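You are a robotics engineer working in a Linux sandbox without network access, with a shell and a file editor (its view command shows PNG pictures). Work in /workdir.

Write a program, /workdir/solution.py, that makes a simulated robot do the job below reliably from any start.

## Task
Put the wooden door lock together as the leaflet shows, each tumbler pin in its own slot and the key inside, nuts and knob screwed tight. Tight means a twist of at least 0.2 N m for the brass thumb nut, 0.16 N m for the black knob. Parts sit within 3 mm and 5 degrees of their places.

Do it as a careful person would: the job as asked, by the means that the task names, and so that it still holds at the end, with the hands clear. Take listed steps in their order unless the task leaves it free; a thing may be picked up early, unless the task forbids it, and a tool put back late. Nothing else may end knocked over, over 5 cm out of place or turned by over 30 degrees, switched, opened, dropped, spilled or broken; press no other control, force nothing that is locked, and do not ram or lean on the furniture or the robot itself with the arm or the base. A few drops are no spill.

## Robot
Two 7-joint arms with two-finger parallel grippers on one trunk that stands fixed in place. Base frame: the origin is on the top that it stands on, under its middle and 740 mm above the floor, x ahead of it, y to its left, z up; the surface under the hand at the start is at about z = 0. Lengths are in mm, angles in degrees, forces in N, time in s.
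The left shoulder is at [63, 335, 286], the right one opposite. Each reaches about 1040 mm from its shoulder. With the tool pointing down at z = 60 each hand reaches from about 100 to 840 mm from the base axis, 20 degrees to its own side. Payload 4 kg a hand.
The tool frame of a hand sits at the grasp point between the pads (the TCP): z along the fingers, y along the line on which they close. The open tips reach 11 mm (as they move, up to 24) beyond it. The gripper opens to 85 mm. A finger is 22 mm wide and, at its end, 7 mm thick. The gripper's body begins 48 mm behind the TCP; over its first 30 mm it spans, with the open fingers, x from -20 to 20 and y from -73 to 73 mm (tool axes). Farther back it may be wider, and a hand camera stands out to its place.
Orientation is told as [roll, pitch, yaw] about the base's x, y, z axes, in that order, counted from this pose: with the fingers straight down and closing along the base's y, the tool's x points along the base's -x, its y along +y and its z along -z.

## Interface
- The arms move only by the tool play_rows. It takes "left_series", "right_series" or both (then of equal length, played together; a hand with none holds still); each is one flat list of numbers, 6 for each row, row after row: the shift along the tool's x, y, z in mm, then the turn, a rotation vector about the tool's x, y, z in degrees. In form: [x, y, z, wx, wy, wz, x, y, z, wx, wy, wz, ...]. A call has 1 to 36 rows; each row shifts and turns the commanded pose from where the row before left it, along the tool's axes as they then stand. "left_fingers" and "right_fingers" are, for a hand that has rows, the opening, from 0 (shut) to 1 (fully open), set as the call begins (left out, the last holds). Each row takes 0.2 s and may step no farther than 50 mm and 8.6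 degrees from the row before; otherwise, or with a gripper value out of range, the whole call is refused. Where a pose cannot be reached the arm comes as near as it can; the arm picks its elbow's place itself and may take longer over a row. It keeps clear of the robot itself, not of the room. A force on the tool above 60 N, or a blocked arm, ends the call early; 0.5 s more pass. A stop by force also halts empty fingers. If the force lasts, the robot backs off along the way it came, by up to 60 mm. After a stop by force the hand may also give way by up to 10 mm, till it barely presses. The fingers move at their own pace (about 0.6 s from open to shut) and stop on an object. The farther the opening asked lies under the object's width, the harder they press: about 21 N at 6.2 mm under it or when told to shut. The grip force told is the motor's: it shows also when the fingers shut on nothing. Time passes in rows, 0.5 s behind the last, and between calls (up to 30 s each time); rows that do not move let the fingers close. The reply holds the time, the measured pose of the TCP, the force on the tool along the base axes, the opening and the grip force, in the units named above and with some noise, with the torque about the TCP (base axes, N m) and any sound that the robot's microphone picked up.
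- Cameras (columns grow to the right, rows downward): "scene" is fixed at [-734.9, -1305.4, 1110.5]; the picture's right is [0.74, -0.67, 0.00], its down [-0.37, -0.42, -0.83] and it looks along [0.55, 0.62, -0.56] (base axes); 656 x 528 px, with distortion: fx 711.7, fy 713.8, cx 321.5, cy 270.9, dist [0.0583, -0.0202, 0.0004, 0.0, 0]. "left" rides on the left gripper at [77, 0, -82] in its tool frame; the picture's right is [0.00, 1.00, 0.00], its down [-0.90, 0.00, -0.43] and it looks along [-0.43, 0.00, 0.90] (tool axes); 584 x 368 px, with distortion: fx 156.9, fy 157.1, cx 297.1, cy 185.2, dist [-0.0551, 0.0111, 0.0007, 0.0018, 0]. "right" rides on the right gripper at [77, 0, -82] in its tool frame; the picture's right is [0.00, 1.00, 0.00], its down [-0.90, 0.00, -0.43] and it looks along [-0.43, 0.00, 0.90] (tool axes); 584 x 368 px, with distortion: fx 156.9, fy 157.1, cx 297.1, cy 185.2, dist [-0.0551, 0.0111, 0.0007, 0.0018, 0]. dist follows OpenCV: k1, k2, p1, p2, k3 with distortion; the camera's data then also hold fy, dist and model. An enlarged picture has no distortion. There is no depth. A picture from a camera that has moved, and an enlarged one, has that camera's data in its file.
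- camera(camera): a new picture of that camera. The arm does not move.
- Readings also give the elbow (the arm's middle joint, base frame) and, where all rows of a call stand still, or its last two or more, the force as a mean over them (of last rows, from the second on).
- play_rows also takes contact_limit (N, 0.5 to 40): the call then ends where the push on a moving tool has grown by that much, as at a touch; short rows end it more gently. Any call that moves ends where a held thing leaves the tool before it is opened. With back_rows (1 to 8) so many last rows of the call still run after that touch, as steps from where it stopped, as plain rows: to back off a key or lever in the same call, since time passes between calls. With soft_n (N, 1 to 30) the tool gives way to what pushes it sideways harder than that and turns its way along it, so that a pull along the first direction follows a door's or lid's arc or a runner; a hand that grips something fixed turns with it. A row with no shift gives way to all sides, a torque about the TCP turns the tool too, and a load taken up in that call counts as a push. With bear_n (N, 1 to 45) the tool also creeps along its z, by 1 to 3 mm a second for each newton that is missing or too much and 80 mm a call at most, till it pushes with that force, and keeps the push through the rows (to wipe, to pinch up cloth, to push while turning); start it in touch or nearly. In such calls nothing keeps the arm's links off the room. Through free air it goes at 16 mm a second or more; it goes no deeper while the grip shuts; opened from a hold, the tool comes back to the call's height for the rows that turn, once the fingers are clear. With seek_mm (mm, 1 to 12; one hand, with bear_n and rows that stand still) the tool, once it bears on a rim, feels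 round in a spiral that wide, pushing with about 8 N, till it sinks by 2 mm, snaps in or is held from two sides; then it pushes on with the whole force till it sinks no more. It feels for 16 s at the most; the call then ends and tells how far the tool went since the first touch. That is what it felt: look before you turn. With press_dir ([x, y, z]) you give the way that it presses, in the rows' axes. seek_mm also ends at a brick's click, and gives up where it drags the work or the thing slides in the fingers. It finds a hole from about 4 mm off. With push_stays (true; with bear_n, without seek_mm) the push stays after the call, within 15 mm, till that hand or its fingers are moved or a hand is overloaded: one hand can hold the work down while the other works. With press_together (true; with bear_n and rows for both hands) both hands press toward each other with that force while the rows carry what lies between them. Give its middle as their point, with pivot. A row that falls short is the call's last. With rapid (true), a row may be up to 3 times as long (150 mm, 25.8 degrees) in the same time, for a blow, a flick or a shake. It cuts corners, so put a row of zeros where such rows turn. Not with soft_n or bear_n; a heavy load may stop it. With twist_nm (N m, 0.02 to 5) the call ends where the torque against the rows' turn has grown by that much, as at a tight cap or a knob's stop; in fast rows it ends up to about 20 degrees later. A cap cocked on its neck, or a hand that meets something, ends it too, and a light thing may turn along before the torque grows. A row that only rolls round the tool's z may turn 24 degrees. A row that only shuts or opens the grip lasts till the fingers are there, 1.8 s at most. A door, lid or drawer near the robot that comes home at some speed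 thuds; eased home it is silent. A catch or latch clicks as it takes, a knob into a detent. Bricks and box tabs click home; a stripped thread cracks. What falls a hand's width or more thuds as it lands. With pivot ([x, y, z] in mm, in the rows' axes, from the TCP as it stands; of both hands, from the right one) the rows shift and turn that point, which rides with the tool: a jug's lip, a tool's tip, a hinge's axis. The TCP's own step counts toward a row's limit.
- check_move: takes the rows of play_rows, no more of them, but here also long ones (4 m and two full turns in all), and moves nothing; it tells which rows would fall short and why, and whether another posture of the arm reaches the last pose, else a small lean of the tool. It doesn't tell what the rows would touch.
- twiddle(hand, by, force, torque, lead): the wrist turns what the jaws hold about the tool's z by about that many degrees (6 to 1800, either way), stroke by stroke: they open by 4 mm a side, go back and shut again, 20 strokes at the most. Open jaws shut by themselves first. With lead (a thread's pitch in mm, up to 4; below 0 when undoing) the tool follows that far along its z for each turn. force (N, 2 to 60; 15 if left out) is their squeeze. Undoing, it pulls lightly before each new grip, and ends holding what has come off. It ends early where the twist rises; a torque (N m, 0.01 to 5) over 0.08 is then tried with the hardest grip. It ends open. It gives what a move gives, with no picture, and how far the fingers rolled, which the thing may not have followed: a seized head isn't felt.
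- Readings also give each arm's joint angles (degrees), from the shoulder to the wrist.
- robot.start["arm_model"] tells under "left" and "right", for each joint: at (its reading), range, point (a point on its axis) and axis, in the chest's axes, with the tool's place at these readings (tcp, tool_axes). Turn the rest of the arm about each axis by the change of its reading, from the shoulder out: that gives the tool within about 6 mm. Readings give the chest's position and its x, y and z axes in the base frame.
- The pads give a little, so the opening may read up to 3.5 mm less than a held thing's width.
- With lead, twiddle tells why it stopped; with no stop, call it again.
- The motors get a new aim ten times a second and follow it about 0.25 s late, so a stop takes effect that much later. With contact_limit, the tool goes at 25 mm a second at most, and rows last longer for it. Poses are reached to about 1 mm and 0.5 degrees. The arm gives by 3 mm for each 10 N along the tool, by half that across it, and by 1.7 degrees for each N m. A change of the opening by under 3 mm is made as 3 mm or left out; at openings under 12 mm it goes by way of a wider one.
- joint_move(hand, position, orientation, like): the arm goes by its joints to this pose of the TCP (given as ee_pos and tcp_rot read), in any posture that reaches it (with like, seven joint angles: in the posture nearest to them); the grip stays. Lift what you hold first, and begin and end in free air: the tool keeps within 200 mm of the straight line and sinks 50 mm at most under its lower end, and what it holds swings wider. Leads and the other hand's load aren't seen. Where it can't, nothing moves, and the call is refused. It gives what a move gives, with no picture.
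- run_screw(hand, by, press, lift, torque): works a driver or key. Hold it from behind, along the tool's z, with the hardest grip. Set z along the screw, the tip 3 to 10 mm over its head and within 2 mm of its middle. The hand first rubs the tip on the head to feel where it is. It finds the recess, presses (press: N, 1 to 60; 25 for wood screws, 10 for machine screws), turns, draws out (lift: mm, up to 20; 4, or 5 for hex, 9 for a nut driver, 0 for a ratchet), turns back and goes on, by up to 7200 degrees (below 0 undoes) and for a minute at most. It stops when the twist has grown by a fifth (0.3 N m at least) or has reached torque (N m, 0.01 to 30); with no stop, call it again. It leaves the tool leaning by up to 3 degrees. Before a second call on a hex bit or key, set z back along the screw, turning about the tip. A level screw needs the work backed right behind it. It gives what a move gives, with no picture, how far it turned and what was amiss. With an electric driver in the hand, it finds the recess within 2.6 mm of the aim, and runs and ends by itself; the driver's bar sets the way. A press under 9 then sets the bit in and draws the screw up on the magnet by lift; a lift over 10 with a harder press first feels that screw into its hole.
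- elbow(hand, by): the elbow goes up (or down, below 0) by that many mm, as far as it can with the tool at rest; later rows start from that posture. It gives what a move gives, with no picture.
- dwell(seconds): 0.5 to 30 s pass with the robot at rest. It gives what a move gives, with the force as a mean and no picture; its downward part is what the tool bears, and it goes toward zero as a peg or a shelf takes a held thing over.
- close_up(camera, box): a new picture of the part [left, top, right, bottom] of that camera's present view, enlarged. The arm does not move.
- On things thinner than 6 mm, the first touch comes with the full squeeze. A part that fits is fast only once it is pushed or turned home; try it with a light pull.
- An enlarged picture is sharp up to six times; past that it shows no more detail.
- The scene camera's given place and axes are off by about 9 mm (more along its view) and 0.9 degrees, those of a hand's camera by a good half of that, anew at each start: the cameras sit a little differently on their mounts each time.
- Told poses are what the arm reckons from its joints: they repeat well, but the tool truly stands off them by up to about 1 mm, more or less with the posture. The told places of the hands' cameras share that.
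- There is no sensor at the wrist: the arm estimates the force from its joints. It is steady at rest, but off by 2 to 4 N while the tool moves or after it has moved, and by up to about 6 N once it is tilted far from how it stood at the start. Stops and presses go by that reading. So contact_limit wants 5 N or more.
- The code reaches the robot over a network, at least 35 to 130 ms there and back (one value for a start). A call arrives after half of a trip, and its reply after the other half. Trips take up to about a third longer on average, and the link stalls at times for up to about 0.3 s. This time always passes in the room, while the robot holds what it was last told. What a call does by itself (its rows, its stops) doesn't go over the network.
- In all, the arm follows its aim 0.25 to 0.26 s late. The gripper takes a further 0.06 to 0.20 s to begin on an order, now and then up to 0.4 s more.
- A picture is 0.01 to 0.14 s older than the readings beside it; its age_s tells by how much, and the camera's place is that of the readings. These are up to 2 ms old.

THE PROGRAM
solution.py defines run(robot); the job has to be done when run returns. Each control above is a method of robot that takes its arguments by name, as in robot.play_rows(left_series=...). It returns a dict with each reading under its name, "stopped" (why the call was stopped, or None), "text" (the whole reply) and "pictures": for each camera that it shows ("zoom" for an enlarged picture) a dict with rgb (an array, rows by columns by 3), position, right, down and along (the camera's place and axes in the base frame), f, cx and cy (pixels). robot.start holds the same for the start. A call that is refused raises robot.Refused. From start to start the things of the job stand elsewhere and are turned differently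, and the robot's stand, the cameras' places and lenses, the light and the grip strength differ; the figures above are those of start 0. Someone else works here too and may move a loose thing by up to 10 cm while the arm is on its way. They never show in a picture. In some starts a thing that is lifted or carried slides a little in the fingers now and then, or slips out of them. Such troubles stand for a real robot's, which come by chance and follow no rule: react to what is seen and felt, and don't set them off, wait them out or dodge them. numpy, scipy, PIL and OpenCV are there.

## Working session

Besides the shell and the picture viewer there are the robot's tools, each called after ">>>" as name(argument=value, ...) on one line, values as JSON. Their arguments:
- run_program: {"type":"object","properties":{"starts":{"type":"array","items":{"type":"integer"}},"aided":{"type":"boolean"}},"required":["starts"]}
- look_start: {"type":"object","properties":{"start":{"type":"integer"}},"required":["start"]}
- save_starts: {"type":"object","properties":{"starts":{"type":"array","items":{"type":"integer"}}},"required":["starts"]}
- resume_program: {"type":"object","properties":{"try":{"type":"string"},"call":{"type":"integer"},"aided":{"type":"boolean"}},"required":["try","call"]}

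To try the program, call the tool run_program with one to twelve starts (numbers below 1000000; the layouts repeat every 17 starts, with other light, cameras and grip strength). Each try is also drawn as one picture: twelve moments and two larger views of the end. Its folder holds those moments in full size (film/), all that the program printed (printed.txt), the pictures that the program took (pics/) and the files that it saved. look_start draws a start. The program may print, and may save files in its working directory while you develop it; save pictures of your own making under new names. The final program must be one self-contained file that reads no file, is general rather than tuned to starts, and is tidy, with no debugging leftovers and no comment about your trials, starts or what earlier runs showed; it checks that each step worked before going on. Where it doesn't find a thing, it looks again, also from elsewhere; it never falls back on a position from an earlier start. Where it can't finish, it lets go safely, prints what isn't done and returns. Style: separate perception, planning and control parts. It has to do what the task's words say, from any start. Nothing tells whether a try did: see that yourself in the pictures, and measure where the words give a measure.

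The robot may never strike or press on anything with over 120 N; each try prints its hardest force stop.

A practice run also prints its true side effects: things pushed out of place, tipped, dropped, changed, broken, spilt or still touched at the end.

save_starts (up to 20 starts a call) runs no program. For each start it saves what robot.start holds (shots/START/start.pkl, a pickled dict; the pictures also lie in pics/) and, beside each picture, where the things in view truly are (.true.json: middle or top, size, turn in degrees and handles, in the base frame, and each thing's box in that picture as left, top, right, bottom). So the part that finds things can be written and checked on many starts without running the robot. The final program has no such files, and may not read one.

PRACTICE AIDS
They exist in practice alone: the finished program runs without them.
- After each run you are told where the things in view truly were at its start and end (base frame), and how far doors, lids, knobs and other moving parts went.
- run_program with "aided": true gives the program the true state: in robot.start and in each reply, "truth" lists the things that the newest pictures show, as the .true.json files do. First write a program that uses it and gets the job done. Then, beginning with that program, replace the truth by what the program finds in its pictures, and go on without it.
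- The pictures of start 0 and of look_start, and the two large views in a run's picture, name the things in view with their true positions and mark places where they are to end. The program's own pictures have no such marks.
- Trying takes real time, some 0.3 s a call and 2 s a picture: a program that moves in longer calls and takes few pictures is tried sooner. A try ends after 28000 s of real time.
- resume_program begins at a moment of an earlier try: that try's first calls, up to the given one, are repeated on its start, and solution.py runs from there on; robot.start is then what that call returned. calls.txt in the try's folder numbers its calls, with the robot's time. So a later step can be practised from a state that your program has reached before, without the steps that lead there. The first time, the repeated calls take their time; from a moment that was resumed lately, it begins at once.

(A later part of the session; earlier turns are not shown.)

```bash
cd /workdir && ls && wc -l src/*.py && cat build.sh && cat src/a_models.py
```

```text
build.sh
dev
pics
runs
shots
solution.py
src
start0
tmp1.py
    88 src/ZZ_debug.py
   333 src/a_models.py
   464 src/b_perception.py
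   481 src/c_planning.py
   158 src/d_control.py
   602 src/e_job.py
  2126 total
#!/bin/bash
# dev build keeps the lines marked DBG; "final" strips them; "fault P" is a dev build that drops parts on purpose
cd /workdir
cat src/[a-z]_*.py src/ZZ_debug.py > dev/prog.py
cat src/[a-z]_*.py | grep -v '#DBG' > dev/final.py
if [ "$1" = final ]; then cp dev/final.py solution.py; elif [ "$1" = dev ]; then cp dev/prog.py solution.py
elif [ "$1" = fault ]; then sed "s/^FAULTS = 0.0/FAULTS = $2/" dev/prog.py > solution.py; fi
"""Assemble the wooden door lock: bar, four pins, key, front board, four nuts, knob.

The file has five parts: geometry and models, perception, planning, control, and the job.
Lengths are in mm and angles in degrees. Poses are 4 x 4 matrices in the base frame.
The lock's own frame lies on the bench amid its four studs, with x towards the knob and
y towards the heads of the pins.
"""
import contextlib
import functools
import itertools
from collections import Counter, namedtuple
from dataclasses import dataclass

import cv2
import numpy as np
from scipy.linalg import eigh
from scipy.optimize import least_squares
from scipy.spatial import Delaunay
from scipy.spatial.transform import Rotation

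# ======================================================================================
# Geometry and models
# ======================================================================================

X, Y, Z = np.eye(3)
inv = np.linalg.inv
norm = np.linalg.norm


def shift(x=0.0, y=0.0, z=0.0):
    pose = np.eye(4)
    pose[:3, 3] = x, y, z
    return pose


def spin(axis, angle):
    pose = np.eye(4)
    pose[:3, :3] = cv2.Rodrigues(np.radians(angle) * np.asarray(axis, float))[0]
    return pose


def from_twist(twist):
    """The pose with this shift and this rotation vector."""
    return shift(*twist[:3]) @ spin(twist[3:], 1.0)


def to_twist(pose):
    return np.r_[pose[:3, 3], Rotation.from_matrix(pose[:3, :3]).as_rotvec(degrees=True)]


def place_of(pose):
    return pose[:3, 3]


def heading(pose):
    return np.degrees(np.arctan2(pose[1, 0], pose[0, 0]))


def levelled(pose):
    """The pose laid flat on the bench."""
    return shift(*pose[:2, 3]) @ spin(Z, heading(pose))


def lifted(pose, height):
    return shift(0, 0, height) @ pose


def lean(pose):
    """The angle between a pose's z axis and the vertical line."""
    return np.degrees(np.arccos(min(1.0, abs(pose[2, 2]))))


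def alike(a, b, mm, degrees):
    """Whether two poses are within so much of each other."""
    twist = to_twist(inv(a) @ b)
    return norm(twist[:3]) <= mm and norm(twist[3:]) <= degrees


def carry(pose, points):
    return np.asarray(points) @ pose[:3, :3].T + pose[:3, 3]


def wrap(angle):
    return (angle + 180.0) % 360.0 - 180.0


def grid(*axes):
    return np.stack(np.meshgrid(*axes, indexing="ij"), -1).reshape(-1, len(axes))


def spaced(low, high, step):
    return np.linspace(low, high, max(2, int(np.ceil((high - low) / step)) + 1))


class Shape:
    """A rigid body of boxes (x0, x1, y0, y1, z0, z1), upright drums (x, y, radius, z0, z1)
    and the rims of holes (x, y, radius, z)."""

    def __init__(self, boxes=(), drums=(), holes=(), step=3.0):
        self.boxes = np.array(boxes, float).reshape(-1, 3, 2)
        self.drums = np.array(drums, float).reshape(-1, 5)
        self.holes = np.array(holes, float).reshape(-1, 4)
        self.step = step
        around = [[(x - r, x + r), (y - r, y + r), (z0, z1)] for x, y, r, z0, z1 in self.drums]
        self.blocks = np.concatenate([self.boxes, np.reshape(around, (-1, 3, 2))])
        self.low, self.high = self.blocks[:, :, 0].min(0), self.blocks[:, :, 1].max(0)
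        self.middle = (self.low + self.high) / 2
        self.radius = norm(self.high - self.middle)
        self.corners = grid(*zip(self.low, self.high))

    def distance(self, points):
        """How far each point is outside the body; below zero within it."""
        best = np.full(len(points), np.inf)
        if len(self.boxes):
            out = np.maximum(self.boxes[:, :, 0] - points[:, None], points[:, None] - self.boxes[:, :, 1])
            best = (norm(np.maximum(out, 0), axis=2) + np.minimum(out.max(2), 0)).min(1)
        for x, y, r, z0, z1 in self.drums:
            side = np.hypot(points[:, 0] - x, points[:, 1] - y) - r
            end = np.maximum(z0 - points[:, 2], points[:, 2] - z1)
            out = np.hypot(np.maximum(side, 0), np.maximum(end, 0)) + np.minimum(np.maximum(side, end), 0)
            best = np.minimum(best, out)
        return best

    def hides(self, eye, points):
        """Which of the points the body hides from the eye."""
        def cuts(low, high):
            a, b = (low + 0.3 - eye) / ray, (high - 0.3 - eye) / ray
            enter, leave = np.minimum(a, b).max(1), np.maximum(a, b).min(1)
            return (enter < leave) & (enter < 1) & (leave > 0)

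        ray = points - eye
        ray[np.abs(ray) < 1e-9] = 1e-9
        near = cuts(self.low - 0.3, self.high + 0.3)
        ray, hidden = ray[near], np.zeros(near.sum(), bool)
        for box in self.boxes:
            hidden |= cuts(*box.T)
        for x, y, r, z0, z1 in self.drums:
            off = eye[:2] - (x, y)
            square, mixed = (ray[:, :2] ** 2).sum(1), ray[:, :2] @ off
            root = np.sqrt(np.maximum(mixed ** 2 - square * (off @ off - (r - 0.25) ** 2), 0))
            a, b = (z0 + 0.1 - eye[2]) / ray[:, 2], (z1 - 0.1 - eye[2]) / ray[:, 2]
            enter = np.maximum((-mixed - root) / square, np.minimum(a, b))
            leave = np.minimum((-mixed + root) / square, np.maximum(a, b))
            hidden |= (enter < leave) & (enter < 1) & (leave > 0)
        near[near] = hidden
        return near

    def creases(self):
        """Points on the body's sharp edges and the edges' directions there."""
        points, directions = [], []
        for box, axis in itertools.product(self.boxes, range(3)):
            a, b = np.delete(np.eye(3), axis, 0)
            values = list(box)
            values[axis] = spaced(box[axis, 0] + 1.5, box[axis, 1] - 1.5, self.step)
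            line = grid(*values)
            filled = sum(self.distance(line + 0.5 * (i * a + j * b)) < 0 for i in (1, -1) for j in (1, -1))
            points.append(line[filled % 2 == 1])
            directions.append(np.tile(np.eye(3)[axis], (len(points[-1]), 1)))
        rims = [(x, y, r, z) for x, y, r, *ends in self.drums for z in ends
                if not any(wider > r and z in faces for _, _, wider, *faces in self.drums)] + list(self.holes)
        for x, y, r, z in rims:
            angle = np.linspace(0, 2 * np.pi, max(12, int(2 * np.pi * r / self.step)), endpoint=False)
            cos, sin = np.cos(angle), np.sin(angle)
            points.append(np.c_[x + r * cos, y + r * sin, z + 0 * cos])
            directions.append(np.c_[-sin, cos, 0 * cos])
        return np.concatenate(points), np.concatenate(directions)

    def edges_from(self, eye):
        """The creases and the drums' outlines that an eye at this place sees."""
        points, directions = self.creases
        for x, y, r, z0, z1 in self.drums[self.drums[:, 4] - self.drums[:, 3] > 6]:
            off = eye[:2] - (x, y)
            half = np.arccos(min(1.0, r / max(norm(off), 1e-6)))
            for angle in np.arctan2(off[1], off[0]) + np.array([half, -half]):
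                line = grid([x + r * np.cos(angle)], [y + r * np.sin(angle)], spaced(z0 + 1.5, z1 - 1.5, self.step))
                points, directions = np.r_[points, line], np.r_[directions, np.tile(Z, (len(line), 1))]
        seen = ~self.hides(eye, points)
        return points[seen], directions[seen]

    def skin(self):
        """Points spread over the body's surface."""
        points = [grid(*(spaced(a, b, np.clip(np.ptp(block, axis=1).min(), 5, 16)) for a, b in block))
                  for block in self.boxes]
        points += [grid([0], [0], [z0, (z0 + z1) / 2, z1]) + (x + r * np.cos(angle), y + r * np.sin(angle), 0)
                   for x, y, r, z0, z1 in self.drums for angle in np.arange(12) * np.pi / 6]
        points = np.concatenate(points)
        return points[self.distance(points) > -0.1]

    def core(self):
        """Points well within the body."""
        points = grid(*(spaced(a + 2.5, b - 2.5, max(3, (b - a) / 12)) for a, b in zip(self.low, self.high)))
        return points[self.distance(points) < -2]


STUDS = [(88.2 * i, 59.15 * j) for i, j in ((-1, 1), (1, -1), (1, 1), (-1, -1))]
LOCK = Shape(
    boxes=[(-150, 150, -95, 95, 0, 15), (-105, 105, -75, 75, 15, 23.2),
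           (-72.2, 72.2, -75, -45.7, 23.2, 31.3), (-72.2, 72.2, 62.75, 75, 23.2, 49),
           (72.2, 105, -75, -45.7, 23.2, 49), (-105, -72.2, -75, -45.7, 23.2, 49),
           (72.2, 105, -14.3, 75, 23.2, 49), (-105, -72.2, 40.3, 75, 23.2, 49),
           (-105, -72.2, -14.3, -7.2, 23.2, 49), (-105, -72.2, -7.2, 40.3, 23.2, 35.5)]
    + [(max(x - 7.33, -72.2) if x > -60 else -72.2, x + 7.33 if x < 60 else 72.2, -14.3, 62.75, 23.2, 31.3)
       for x in range(-60, 61, 30)],
    drums=[(x, y, 2.9, 49, 72.5) for x, y in STUDS],
    holes=[(135.7 * i, 80.3 * j, 3.9, 15) for i in (1, -1) for j in (1, -1)], step=4.0)
BAR_STUD = (130.0, 0.0)
BAR = Shape(
    boxes=[(-150, 150, -15, 5, 0, 23.4), (-150, -68.6, 5, 15, 0, 23.4), (38.6, 150, 5, 15, 0, 23.4)]
    + [(x - 6.4, x + 6.4, 5, 15, 0, 23.4) for x in (-45, -15, 15)],
    drums=[(*BAR_STUD, 2.5, 23.4, 35.3)], step=4.0)
HEADS = {"red": 14, "cream": 26, "black": 8, "yellow": 20}
PINS = {colour: Shape(boxes=[(-7, 7, -38, y, 0, 11.8), (-7, 7, y, 38, 0, 24)], step=2.5)
        for colour, y in HEADS.items()}
KEY = Shape(
    boxes=[(-119.5, -74.8, -25.9, 8, 0, 11.2), (-74.8, 119.5, -17.7, 0, 0, 11.2)]
    + [(30 * i - 2.0, 30 * i + 9.6, 0, y, 0, 11.2) for i, y in enumerate(HEADS.values())])
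BOARD = Shape(boxes=[(-105, 105, -75, 75, 0, 12), (-50, 50, -13, 13, 12, 29)],
              holes=[(x, y, 4.25, 12) for x, y in STUDS], step=4.0)
NUT = Shape(drums=[(0, 0, 8, 0, 5), (0, 0, 12.75, 5, 14)], holes=[(0, 0, 3.15, 0), (0, 0, 3.15, 14)], step=2.0)
KNOB = Shape(drums=[(0, 0, 9.9, 0, 16.3), (0, 0, 14, 16.3, 28), (0, 0, 10, 28, 32)], holes=[(0, 0, 2.7, 0)], step=2.0)

# A grip on an upright part: where the fingers go, the headings of their closing line, the width
# there, and the height of their tips.
Grip = namedtuple("Grip", "x y yaws width floor")
# A grip for a part that lies any way up: its closing line, its width, and points of the faces it takes.
Pinch = namedtuple("Pinch", "axis width face")
# A kind of part. `turns` leave it looking the same, and `rests` are the ways it can lie, upright first.
# Its tint is how it differs from the bench in log brightness, red over green and green over blue:
# the usual values and how far they stray.
Kind = namedtuple("Kind", "name shape grips turns tint rests pinches")
# A part's place in the lock's frame, the height at which its underside enters, its thread if it has
# one, and its step in the leaflet.
Seat = namedtuple("Seat", "kind pose rim thread step")
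Thread = namedtuple("Thread", "pitch twist")

ROUND = tuple(range(0, 360, 15))
UPRIGHT = np.eye(4)


def rests_of(shape, *rolls):
    """The poses of a shape on the bench: upright, and rolled over in these ways."""
    return [UPRIGHT] + [shift(*-carry(roll, shape.core).mean(0)[:2], -carry(roll, shape.skin)[:, 2].min()) @ roll
                        for roll in rolls]


def flat_kind(name, shape, grips, turns, tint):
    return Kind(name, shape, grips, turns, tint, [UPRIGHT], [])


def pin_kind(colour, tint):
    shape, head = PINS[colour], HEADS[colour]
    grips = [Grip(0, min(32, head / 2 + 19), (90, 270), 14, 16), Grip(0, -15, (90, 270), 14, 2.5),
             Grip(0, 0, (0, 180), 76, 2.5)]
    on_head = spin(Y, 180) @ spin(X, -np.degrees(np.arctan2(12.2, 38 + head)))
    across, along, up = spaced(-6, 6, 2), spaced(-14, -4, 2), spaced(1, 11, 2)
    pinches = [Pinch(Y, 76, grid(across, [0], up)), Pinch(X, 14, grid([0], along, up)),
               Pinch(Z, 11.8, grid(across, along, [5.9]))]
    return Kind(f"{colour} pin", shape, grips, (0,), tint, rests_of(shape, spin(Y, 90), spin(Y, -90), on_head), pinches)


def round_kind(name, shape, floor, tint):
    *_, radius, low, high = shape.drums[shape.drums[:, 2].argmax()]
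    return Kind(name, shape, [Grip(0, 0, (0,), 2 * radius, floor)], ROUND, tint,
                rests_of(shape, spin(Y, 90), spin(Y, 180)), [Pinch(Y, 2 * radius, grid([0], [0], spaced(low, high, 0.5)))])


KINDS = {kind.name: kind for kind in (
    flat_kind("front board", BOARD, [Grip(0, 0, (0,), 26, 14.5)], (0, 180), ((0.33, 0.21, 0.17), (0.35, 0.1, 0.12))),
    flat_kind("bar", BAR, [Grip(x, 0, (0, 180), 30, 11.5) for x in (15, -15)], (0,),
              ((-0.06, 0.19, 0.01), (0.35, 0.12, 0.16))),
    flat_kind("key", KEY, [Grip(-102, -9, (0, 180), 34, 2.5), Grip(-22, -8.85, (0, 180), 17.7, 2.5)], (0,),
              ((0.64, 0.03, 0.15), (0.45, 0.12, 0.14))),
    pin_kind("yellow", ((0.6, 0.07, 0.6), (0.45, 0.17, 0.33))),
    pin_kind("red", ((-0.18, 0.54, 0.0), (0.5, 0.26, 0.2))),
    pin_kind("cream", ((0.75, -0.05, 0.04), (0.45, 0.14, 0.16))),
    pin_kind("black", ((-0.25, -0.04, -0.13), (0.55, 0.1, 0.14))),
    round_kind("nut", NUT, 2.5, ((0.5, 0.0, 0.55), (0.8, 0.24, 0.6))),
    round_kind("knob", KNOB, 14.0, ((-0.2, -0.04, -0.13), (0.5, 0.1, 0.15))))}
SEATS = [Seat(KINDS["bar"], shift(15, -30, 23.2), 49, None, 2),
         *(Seat(KINDS[f"{colour} pin"], shift(30 * i - 45, 14.6, 23.2), 47, None, 3) for i, colour in enumerate(HEADS)),
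         Seat(KINDS["key"], shift(-49, 12.3, 35.5), 49, None, 4),
         Seat(KINDS["front board"], shift(0, 0, 49), 72.5, None, 5),
         *(Seat(KINDS["nut"], shift(x, y, 61), 72.5, Thread(1.0, 0.26), 6) for x, y in STUDS),
         Seat(KINDS["knob"], shift(145, -30, 46.6), 58.5, Thread(1.0, 0.22), 7)]
LEDGES = (15.0, 32.0, 47.0, 61.0)

SHEET = Shape(boxes=[(-210, 210, 2, 297, -1.5, 0)], step=6.0)
LEAFLET = Shape(boxes=[(-212, 212, 0, 299, -150, 1)])
LEAFLET_LEAN = spin(X, 62)
LEAFLET_DEPTH = 205.0
TRUNK = [(Shape(boxes=[(-112, 78, -33, 33, 85, 120)],
                drums=[(15, 0, 48, 0, 90), (60, 330, 50, 0, 335), (60, -330, 50, 0, 335)]), np.eye(4)),
         (Shape(drums=[(0, 0, 22, 0, 900)]), shift(10, 0, 110) @ spin(Y, -15.5))]
CAMERA_CASE = Shape(boxes=[(45, 103, -25, 25, -125, -74)])


def finger_reach(opening):
    """How far the fingertips stand beyond the tool's point at this opening."""
    return float(np.interp(opening, (14, 30, 45, 60, 85), (24.0, 23.6, 21.9, 18.9, 11.1)))


class Part:
    """One part of the kit, with its pose if that is known and its seat if it is in one."""

    def __init__(self, kind):
        self.kind = kind
        self.pose = self.seat = None


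@functools.lru_cache(maxsize=None)
def hand_shape(opening):
    """Fingers, knuckles, body and camera of a hand, in the tool's frame."""
    gap, tip = opening / 2, finger_reach(opening)
    finger = [(11, gap, gap + 7.2, tip - 38, tip), (11, gap, gap + 12, tip - 38, tip - 6),
              (11, gap, gap + 13.8, tip - 38, tip - 10), (14, gap + 2, gap + 22, tip - 50, tip - 33),
              (18, min(gap, 24), gap / 2 + 44, -56, tip - 46), (20, 8, gap / 3 + 60, -85, -52)]
    boxes = [(-half, half, *sorted((side * y0, side * y1)), z0, z1)
             for half, y0, y1, z0, z1 in finger for side in (1, -1)]
    boxes += [(-30, 30, -42, 42, -90, -56), (-55, 45, -45, 45, -175, -80), (45, 88, -46, 46, -178, -148)]
    return Shape(boxes=boxes, step=2.0)


@functools.lru_cache(maxsize=None)
def hand_outline(opening):
    """The hand with a margin round it, within which its own edges could be taken for a part's."""
    boxes = hand_shape(opening).boxes.copy()
    inner = np.abs(boxes[:, 1]).argmin(1)
    for box, side in zip(boxes[:10], inner):
        box[1, side] = np.sign(box[1].sum()) * min(abs(box[1, side]), opening / 2)
    return Shape(boxes=boxes + (-1.6, 1.6))
```

```bash
cd /workdir && cat src/b_perception.py | head -420
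```

```text
# ======================================================================================
# Perception
# ======================================================================================

Sighting = namedtuple("Sighting", "pose support")
RESTING = (30, 30, 0.7, 0.3, 0.3, 30)
UNMOVED = (0.7, 1, 0.3, 0.3, 0.3, 0.5)
SLID = (3, 1, 1.5, 0.4, 4, 0.6)
FIXED = (2, 2, 0.7, 0.15, 0.15, 0.4)
THREADED = (0.7, 0.7, 3, 0.2, 0.2, 0.2)
UNBOUND = (30, 30, 30, 10, 10, 30)
BEYOND_DOUBT, CLEAR, SURE, LIKELY, FAINT = 0.85, 0.76, 0.6, 0.45, 0.2


class Lens:
    """A pinhole camera's inner data, with OpenCV's distortion where it is told."""

    def __init__(self, data):
        self.focal = np.array([data["f"], data.get("fy", data["f"])], float)
        self.centre = np.array([data["cx"], data["cy"]], float)
        self.dist = data.get("dist")
        self.size = np.array(data["rgb"].shape[1::-1])

    def project(self, local):
        flat = local[..., :2] / np.maximum(local[..., 2:], 1.0)
        if self.dist is not None:
            k1, k2, p1, p2, k3 = self.dist
            x, y = flat[..., 0], flat[..., 1]
            r2 = x * x + y * y
            bulge = 1 + r2 * (k1 + r2 * (k2 + r2 * k3))
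            flat = np.stack([x * bulge + 2 * p1 * x * y + p2 * (r2 + 2 * x * x),
                             y * bulge + p1 * (r2 + 2 * y * y) + 2 * p2 * x * y], -1)
        return self.centre + self.focal * flat


def told_eye(data):
    """The camera's pose as a picture's data tell it."""
    eye = shift(*data["position"])
    eye[:3, :3] = Rotation.from_matrix(np.array([data["right"], data["down"], data["along"]]).T).as_matrix()
    return eye


class Camera:
    """A hand's camera: its full view's lens and its place on the tool, as told and as measured."""

    def __init__(self, data, tool):
        self.lens = Lens(data)
        self.told_mount = inv(tool) @ told_eye(data)
        self.mount = self.told_mount

    def box_around(self, tool, points):
        """The part of the full view that holds the points, with the view's own proportions."""
        pixels = self.lens.project(carry(inv(tool @ self.mount), points))
        low, high = (np.clip(edge, 0, self.lens.size) for edge in (pixels.min(0), pixels.max(0)))
        size = self.lens.size * np.clip(((high - low + 6) / self.lens.size).max(), 1 / 6, 1)
        corner = np.clip((low + high - size) / 2, 0, self.lens.size - size)
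        return [int(round(v)) for v in (*corner, *(corner + size))]


class View:
    """What a hand's camera has in sight with the tool at a pose and the fingers so far open."""

    def __init__(self, camera, tool, opening):
        self.camera, self.lens, self.tool, self.hand = camera, camera.lens, tool, hand_outline(round(opening))
        self.opening = opening  #DBG

    @property
    def eye(self):
        return self.tool @ self.camera.mount

    def project(self, points):
        return self.lens.project(carry(inv(self.eye), points))

    def scale(self, point):
        """Pixels to the millimetre at this point."""
        return self.lens.focal[0] / max(carry(inv(self.eye), point)[2], 30.0)

    def shows(self, points, covers=()):
        """Which points lie in the frame, hidden neither by the hand nor by the (shape, pose) covers."""
        local = carry(inv(self.eye), points)
        pixels = self.lens.project(local)
        shown = (local[:, 2] > 20) & (pixels > 3).all(1) & (pixels < self.lens.size - 4).all(1)
        for shape, pose in ((self.hand, self.tool), *covers):
            back = inv(pose)
            shown[shown] = ~shape.hides(carry(back, place_of(self.eye)), carry(back, points[shown]))
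        return shown


class Picture(View):
    """A picture of such a view. Its own data give the tool's turn more finely than the readings do."""

    def __init__(self, data, camera, tool_place, opening):
        super().__init__(camera, told_eye(data) @ inv(camera.told_mount), opening)
        self.tool[:3, 3] = tool_place
        self.lens, self.rgb = Lens(data), data["rgb"]
        self.tone = cv2.GaussianBlur(16 * np.sqrt(self.rgb.astype(np.float32) + 10), (0, 0), 0.7)


def sample(image, pixels, how=cv2.INTER_LINEAR):
    """An image's values at a table of pixel positions."""
    pixels = pixels.astype(np.float32)
    return cv2.remap(image, pixels[..., 0], pixels[..., 1], how, borderMode=cv2.BORDER_REPLICATE)


def match_edges(shape, pose, picture, reach, covers, frame):
    """Seek each visible edge of a shape within `reach` to either side of where it should be.

    For each edge point this gives how far off an edge was found (mm), how strong that is, how that
    offset changes with a twist of the shape in `frame`, and the size of a pixel there."""
    points, directions = shape.edges_from(carry(inv(pose), place_of(picture.eye)))
    points, directions = carry(pose, points), directions @ pose[:3, :3].T
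    shown = picture.shows(points, covers)
    for cover, cover_pose in covers:
        shown[shown] = cover.distance(carry(inv(cover_pose), points[shown])) > 1.5
    points, directions = points[shown], directions[shown]
    pixels = picture.project(points)
    slopes = np.stack([picture.project(points + 0.1 * axis) - pixels for axis in (X, Y, Z)], 2) / 0.1
    along = np.einsum("nij,nj->ni", slopes, directions)
    clear = norm(along, axis=1) > 0.3 * norm(slopes, axis=(1, 2)) / np.sqrt(2)
    if clear.sum() < 4:
        return np.zeros((0, 9))
    points, pixels, slopes, along = points[clear], pixels[clear], slopes[clear], along[clear]
    along /= norm(along, axis=1, keepdims=True)
    across = along[:, ::-1] * (1, -1)
    pull = np.einsum("ni,nij->nj", across, slopes)
    scale = norm(pull, axis=1)
    limit = np.maximum(reach * scale, 1.6)
    steps = np.arange(-np.ceil(limit.max()) - 1.5, np.ceil(limit.max()) + 1.6, 0.5)
    line = pixels[:, None] + steps[:, None] * across[:, None]
    profile = sum(sample(picture.tone, line + k * along[:, None], cv2.INTER_CUBIC) for k in (-1.5, 0, 1.5)) / 3
    rise = norm(profile[:, 2:] - profile[:, :-2], axis=2)
    before, here, after, steps = rise[:, :-2], rise[:, 1:-1], rise[:, 2:], steps[2:-2]
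    peak = (here >= before) & (here > after) & (np.abs(steps) <= limit[:, None])
    merit = peak * np.minimum(here, 25) * np.exp(-(steps / limit[:, None]) ** 2)
    best = np.arange(len(points)), merit.argmax(1)
    bend = np.minimum(before[best] - 2 * here[best] + after[best], -1e-6)
    offset = steps[best[1]] + 0.25 * np.clip((before[best] - after[best]) / bend, -1, 1)
    pull = pull / scale[:, None] @ frame[:3, :3]
    turn = np.radians(np.cross(carry(inv(frame), points), pull))
    return np.c_[offset / scale, here[best] * peak[best], 1 / scale, pull, turn]


def fit(shape, guess, pictures, spread, reaches=(3, 2, 1, 0.6), covers=(), frame=None):
    """Move a shape from a guessed pose till its edges lie on those of the pictures.

    `spread` tells how far the guess may be off along and about the axes of `frame`. The support
    is the share of the shape's visible edges that the pictures then show."""
    frame = guess if frame is None else frame
    prior, twist, pose = np.diag(1 / np.square(spread, dtype=float)), np.zeros(6), guess
    for reach in (*reaches, reaches[-1]):
        found = np.concatenate([match_edges(shape, pose, p, reach, covers, frame) for p in pictures])
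        if len(found) < 12:
            return Sighting(guess, 0.0)
        offset, strength, pixel, slopes = found[:, 0], found[:, 1], found[:, 2], found[:, 3:]
        noise = np.maximum(0.15, 0.4 * pixel)
        trust = np.clip((strength - 1.5) / 8, 0, 1) / (2 * noise) ** 2
        step = np.zeros(6)
        for width in (0.6, 0.4, 0.25, 0.25):
            weight = trust / (1 + ((offset - slopes @ step) / np.maximum(noise, width * reach)) ** 2) ** 2
            normal = slopes.T * weight
            step = np.linalg.solve(normal @ slopes + prior, normal @ offset - prior @ twist)
        twist += step
        pose = frame @ from_twist(twist) @ inv(frame) @ guess
        close = np.abs(offset - slopes @ step) < np.maximum(0.45, 0.8 * pixel)
    return Sighting(pose, support_of(close * np.clip((strength - 1.5) / 3, 0, 1), slopes[:, :3]))


def support_of(shown, normals):
    """How well edges bear a pose out: from the share that is shown, over all and in the weakest direction."""
    share, slack = shown.mean(), 3 * np.eye(3)
    weakest = eigh(normals.T * shown @ normals + share * slack, normals.T @ normals + slack, eigvals_only=True)[0]
    return float(np.sqrt(share * max(weakest, 0)))


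def best_of(sightings):
    return max(filter(None, sightings), key=lambda sighting: sighting.support, default=Sighting(None, 0.0))


def distinct(sightings, mm, degrees):
    """Of sightings in order of support, those that are worth a closer look and don't repeat a better one."""
    kept = []
    for seen in sightings:
        if seen.support > FAINT and not any(alike(seen.pose, other.pose, mm, degrees) for other in kept):
            kept.append(seen)
    return kept


def colour_of(tone):
    """Log brightness, red over green and green over blue."""
    red, green, blue = np.moveaxis(2 * np.log(np.maximum(tone, 1.0)), -1, 0)
    return np.stack([green, red - green, green - blue], -1)


def tint_misfit(colour, tint):
    """How far a colour, counted from the bench's, is from a tint; 1 is the rim of what is usual."""
    return np.abs((colour - tint[0]) / tint[1]).max(-1)


def top_edges(shape, rest):
    """The upper edges of a shape at rest: their heights, and their places and outward normals as complex numbers."""
    up = rest[2, :3]
    points, directions = shape.edges_from(1e5 * up)
    top = (np.abs(directions @ up) < 0.8) & (shape.distance(points + 3 * up) > 0.2)
    keep = np.flatnonzero(top)[::max(1, top.sum() // 70)]
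    points, directions = carry(rest, points[keep]), directions[keep] @ rest[:3, :3].T
    spots, normals = points @ (1, 1j, 0), np.exp(1j * np.angle(directions @ (1j, -1, 0)))
    return points[:, 2], spots, np.where(((spots - spots.mean()) / normals).real < 0, -normals, normals)


class PlanView:
    """Pictures redrawn from straight above on a grid, for any height of the things in them."""

    def __init__(self, pictures, frame, low, high, cell, covers=()):
        self.frame, self.low, self.cell, self.covers = frame, np.asarray(low, float), cell, list(covers)
        axes = [np.arange(a, b, cell) for a, b in zip(low, high)]
        self.size = tuple(len(axis) for axis in axes)
        self.places = carry(frame, grid(*axes, [0.0]))
        self.layers, self.bench = {}, {}
        for picture in pictures:
            bare = self.places[::7][picture.shows(self.places[::7], covers)]
            if len(bare) > 20:
                self.bench[picture] = np.median(colour_of(sample(picture.tone, picture.project(bare)[None, :30000])[0]), 0)

    def layer(self, height):
        """The edges, as complex numbers with twice their normal's angle, and the colours at a height."""
        if height not in self.layers:
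            points = self.places + height * Z
            edges, colours = np.zeros(self.size, np.complex64), np.zeros((*self.size, 3), np.float32)
            total = np.full(self.size, 1e-9, np.float32)
            for picture, bench in self.bench.items():
                shown = cv2.erode(picture.shows(points, self.covers).reshape(self.size).astype(np.uint8), np.ones((3, 3)))
                if not shown.any():
                    continue
                blur = 0.4 * self.cell * picture.scale(points[shown.ravel() > 0].mean(0))
                tone = sample(cv2.GaussianBlur(picture.tone, (0, 0), blur), picture.project(points).reshape(*self.size, 2))
                dx, dy = (cv2.Scharr(tone, -1, j, 1 - j) / 32 for j in (0, 1))
                edge = ((dx + 1j * dy) ** 2).sum(2) / ((dx * dx + dy * dy).sum(2) + 60)
                ray = points - place_of(picture.eye)
                weight = shown * (np.abs(ray[:, 2]) / norm(ray, axis=1)).reshape(self.size) ** 8
                edges, total = edges + weight * edge, total + weight
                colours = colours + weight[..., None] * (colour_of(tone) - bench)
            self.layers[height] = ((edges / total).astype(np.complex64), colours / total[..., None], total > 2e-9)
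        return self.layers[height]

    def search(self, shape, rest, count, allowed, turns=360, slack=1):
        """The likeliest poses of a shape that lies as in `rest`, but turned, and shifted to an allowed cell.

        Its four sides are scored apart, so that one strong edge counts for less than a faint outline.
        With more slack, the search goes in wider steps and takes edges that fit less well."""
        heights, spots, normals = top_edges(shape, rest)
        heights, level = np.unique(np.round(heights / 3 / slack) * 3 * slack, return_inverse=True)
        sides = np.round(np.angle(normals) / (np.pi / 2)) % 4 == np.arange(4)[:, None]
        sizes, reach = np.maximum(sides.sum(1), 1), np.abs(spots).max() / self.cell
        pad = int(reach) + 2
        stack = np.pad([self.spread(height, slack) for height in heights], ((0, 0), (pad, pad), (pad, pad)))
        rows, columns = slack * np.array(np.nonzero(allowed[::slack, ::slack]))
        starts = (rows + pad) * stack.shape[2] + columns + pad
        yaws = np.arange(0, max(turns, 1), 360 / np.ceil(4 * reach / slack if turns else 1))
        scores = np.zeros((len(yaws), len(starts)), np.float32)
        for score, turn in zip(scores, np.exp(1j * np.radians(yaws))):
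            at = np.round(spots * turn / self.cell)
            offsets = ((level * stack.shape[1] + at.real) * stack.shape[2] + at.imag).astype(int)
            weights = (sides / sizes[:, None] * np.conj(normals * turn) ** 2).astype(np.complex64)
            means = np.einsum("ij,jk->ik", weights, stack.take(offsets[:, None] + starts)).real
            score[:] = np.exp(np.average(np.log(np.maximum(means, 0) + 0.02), 0, np.sqrt(sizes)))
        leads = []
        while len(leads) < count and scores.size and scores.max() > 0.035:
            yaw, cell = np.unravel_index(scores.argmax(), scores.shape)
            place = self.low + self.cell * np.array([rows[cell], columns[cell]])
            leads.append(Sighting(self.frame @ shift(*place) @ spin(Z, yaws[yaw]) @ rest, scores.max()))
            near = np.hypot(rows - rows[cell], columns - columns[cell]) * self.cell < max(10, shape.radius / 8)
            scores[np.ix_(np.abs(wrap(yaws - yaws[yaw])) < 20, near)] = 0
        return leads

    def spread(self, height, slack):
        edges = self.layer(height)[0]
        if slack == 1:
            return edges
        if (height, slack) not in self.layers:
            self.layers[height, slack] = (slack * (cv2.GaussianBlur(edges.real, (0, 0), 0.6 * slack) + 1j * cv2.GaussianBlur(edges.imag, (0, 0), 0.6 * slack))).astype(np.complex64)
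        return self.layers[height, slack]


def tint_match(kind, pose, picture, bench):
    """1 if a part at this pose has its kind's colour in the picture, down to 0 if it has not."""
    pixels = picture.project(carry(pose, kind.shape.core))
    colour = np.median(colour_of(sample(picture.tone, pixels[None])[0]), 0) - bench
    return float(np.clip(1.8 - tint_misfit(colour, kind.tint), 0, 1))


def judge(kind, guess, plan, covers):
    """A part fitted to the nearest pictures of a plan; a wrong colour lessens its support."""
    core = carry(guess, kind.shape.core)
    shares = {picture: picture.shows(core, covers).mean() for picture in plan.bench}
    pictures = [picture for picture, share in shares.items() if share > max(0.3, 0.7 * max(shares.values()))]
    pictures = sorted(pictures, key=lambda picture: -picture.scale(place_of(guess)))[:3]
    if not pictures:
        return None
    spread = RESTING if on_bench(kind, guess) else UNBOUND
    sightings = [fit(kind.shape, guess, [picture], spread, (4, 2, 1, 0.6), covers, shift(*core.mean(0)))
                 for picture in pictures]
    support = np.mean(sorted(sighting.support for sighting in sightings)[-2:])
    match = max(tint_match(kind, seen.pose, picture, plan.bench[picture]) for seen, picture in zip(sightings, pictures))
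    return Sighting(best_of(sightings).pose, support * match)


def find_parts(kind, plan, others, rests, count):
    """Sightings of a kind of part that lies as one of the rests, clear of the other things, the best first."""
    found = []
    for rest in rests:
        core, bottom = carry(rest, kind.shape.core), carry(rest, kind.shape.skin)[:, 2].min()
        heights = core[np.hypot(*core[:, :2].T) < 9][:, 2]
        _, colours, shown = plan.layer(np.round((heights.max() + 2.5) / 3) * 3)
        allowed = cv2.dilate((shown & (tint_misfit(colours, kind.tint) < 1.3)).astype(np.uint8), np.ones((3, 3))) > 0
        places = plan.places[allowed.ravel()]
        gaps = np.array([shape.distance(carry(inv(pose), places + heights.mean() * Z)) for shape, pose in others])
        bearing = [carry(pose, shape.corners)[:, 2].max() > bottom - 5 for shape, pose in others]
        allowed[allowed] = (gaps.min(0) > 3) & ((bottom < 1) | (gaps[bearing].min(0, initial=np.inf) < 25))
        turns = 360 if lean(rest) > 45 else 0 if kind.turns == ROUND else 360 / len(kind.turns)
        for guess, _ in plan.search(kind.shape, rest, count, allowed, turns):
            seen = judge(kind, guess, plan, plan.covers + others)
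            if seen and is_borne(kind, seen.pose, others, 7.0):
                found.append(Sighting(seen.pose, seen.support * (1.0 if bottom < 1 else 0.8)))
                if seen.support > BEYOND_DOUBT:
                    break
    return sorted(found, key=lambda sighting: -sighting.support)


def is_borne(kind, pose, things, slack=3.5):
    """Whether a part at this pose touches the bench or one of the things, and isn't sunk into them."""
    points = carry(pose, kind.shape.skin)
    return abs(min(points[:, 2].min(), *(shape.distance(carry(inv(at), points)).min() for shape, at in things))) < slack


def on_bench(kind, pose):
    """Whether a part at this pose lies on the bench in one of its ways to rest."""
    return any(frame[2, 2] > 0.998 and abs(frame[2, 3]) < 2.5 for frame in pose @ inv(kind.rests))


def settled(kind, pose):
    """The pose, made exact if the part lies on the bench in one of its ways to rest."""
    if kind.turns == ROUND and lean(pose) > 25:
        pose = pose @ spin(Z, np.degrees(np.arctan2(-pose[2, 1], -pose[2, 0])))
    if not on_bench(kind, pose):
        return pose
    rest = max(kind.rests, key=lambda rest: rest[2, :3] @ pose[2, :3])
    return levelled(pose @ inv(rest)) @ rest


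def sight_loose(kind, guess, picture, covers):
    """A part near a guessed pose: lying on the bench, or else perched aslant on something."""
    middle = shift(*carry(guess, kind.shape.core).mean(0))
    best = fit(kind.shape, guess, [picture], RESTING, (6, 3, 1.5, 0.7), covers, middle)
    swing = min(22.0, 900 / kind.shape.radius / 2)
    for roll, pitch in grid((0, -swing, swing), (0, -swing, swing)):
        if best.support > (CLEAR if on_bench(kind, best.pose) else 0.9):
            break
        start = middle @ spin((roll, pitch, 0), 1.0) @ inv(middle) @ guess
        seen = fit(kind.shape, start, [picture], UNBOUND, (8, 5, 3, 1.5, 0.7), covers, middle)
        if seen.support > best.support + (0.12 if on_bench(kind, best.pose) else 0) and is_borne(kind, seen.pose, covers):
            best = seen
    return best


def in_seat(error):
    """Whether a part that is this far from its seat counts as being in it."""
    return alike(UPRIGHT, error, 2.6, 3.5)


def on_stud(seat, pose, lock):
    """Whether a part at this pose is on the thread of this seat."""
    error = seat_error(seat.kind, pose, lock @ seat.pose)
    depth = seat.rim - seat.pose[2, 3]
    return bool(seat.thread) and error[2, 3] < depth - 2 and alike(UPRIGHT, lifted(error, -error[2, 3]), 8, 12)


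def seat_error(kind, pose, goal):
    """A part's pose in its seat's frame, with the turn taken out that leaves it looking the same."""
    error = inv(goal) @ pose
    turns = [-heading(error)] if kind.turns == ROUND else kind.turns
    return max((error @ spin(Z, turn) for turn in turns), key=np.trace)


def surroundings(shape, pose, margin=12.0):
    """The corners of a box round a part."""
    return carry(pose, grid(*zip(shape.low - margin, shape.high + margin)))


def sight_seated(seat, goal, picture, covers):
    """A part in its seat, whose pose is `goal`, or on its way down the thread."""
    best = fit(seat.kind.shape, goal, [picture], FIXED, (3, 2, 1, 0.6), covers)
    for height in (0, 3, 6) if seat.thread else ():
        seen = fit(seat.kind.shape, lifted(goal, height), [picture], THREADED, (3, 2, 1, 0.6), covers)
        best = seen if height == 0 or seen.support > best.support + 0.05 else best
    return best


def sight_held(kind, guess, pictures, covers):
    """A part between the fingers, where it may have slid or swung from the guessed pose."""
    pads = pictures[0].tool @ shift(0, 0, 18)
    best = fit(kind.shape, guess, pictures, UNMOVED, (1.5, 0.8, 0.5), covers, pads)
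    for x, z, swing in grid((0, -4, 4), (0, 4), (0, -6, 6)):
        if best.support > 0.93 or (best.support > 0.8 and (x or z or swing)):
            break
        start = pads @ shift(x, 0, z) @ spin(Y, swing) @ inv(pads) @ guess
        slid = fit(kind.shape, start, pictures, SLID, (3, 1.5, 0.8, 0.5), covers, pads)
        best = slid if slid.support > best.support + 0.06 else best
    return best


def find_lock(pictures):
    """The best sighting of the lock's base within the arms' reach."""
    plan = PlanView(pictures, np.eye(4), (100, -700), (900, 700), 5.0)
    guesses = [lead.pose for lead in plan.search(LOCK, np.eye(4), 10, plan.layer(30.0)[2])]
    guesses += [guess @ spin(Z, 180) for guess in guesses[:4]]
    return best_of(fit(LOCK, guess, pictures, (30, 30, 6, 0.5, 0.5, 30), (8, 5, 3, 2)) for guess in guesses)
```

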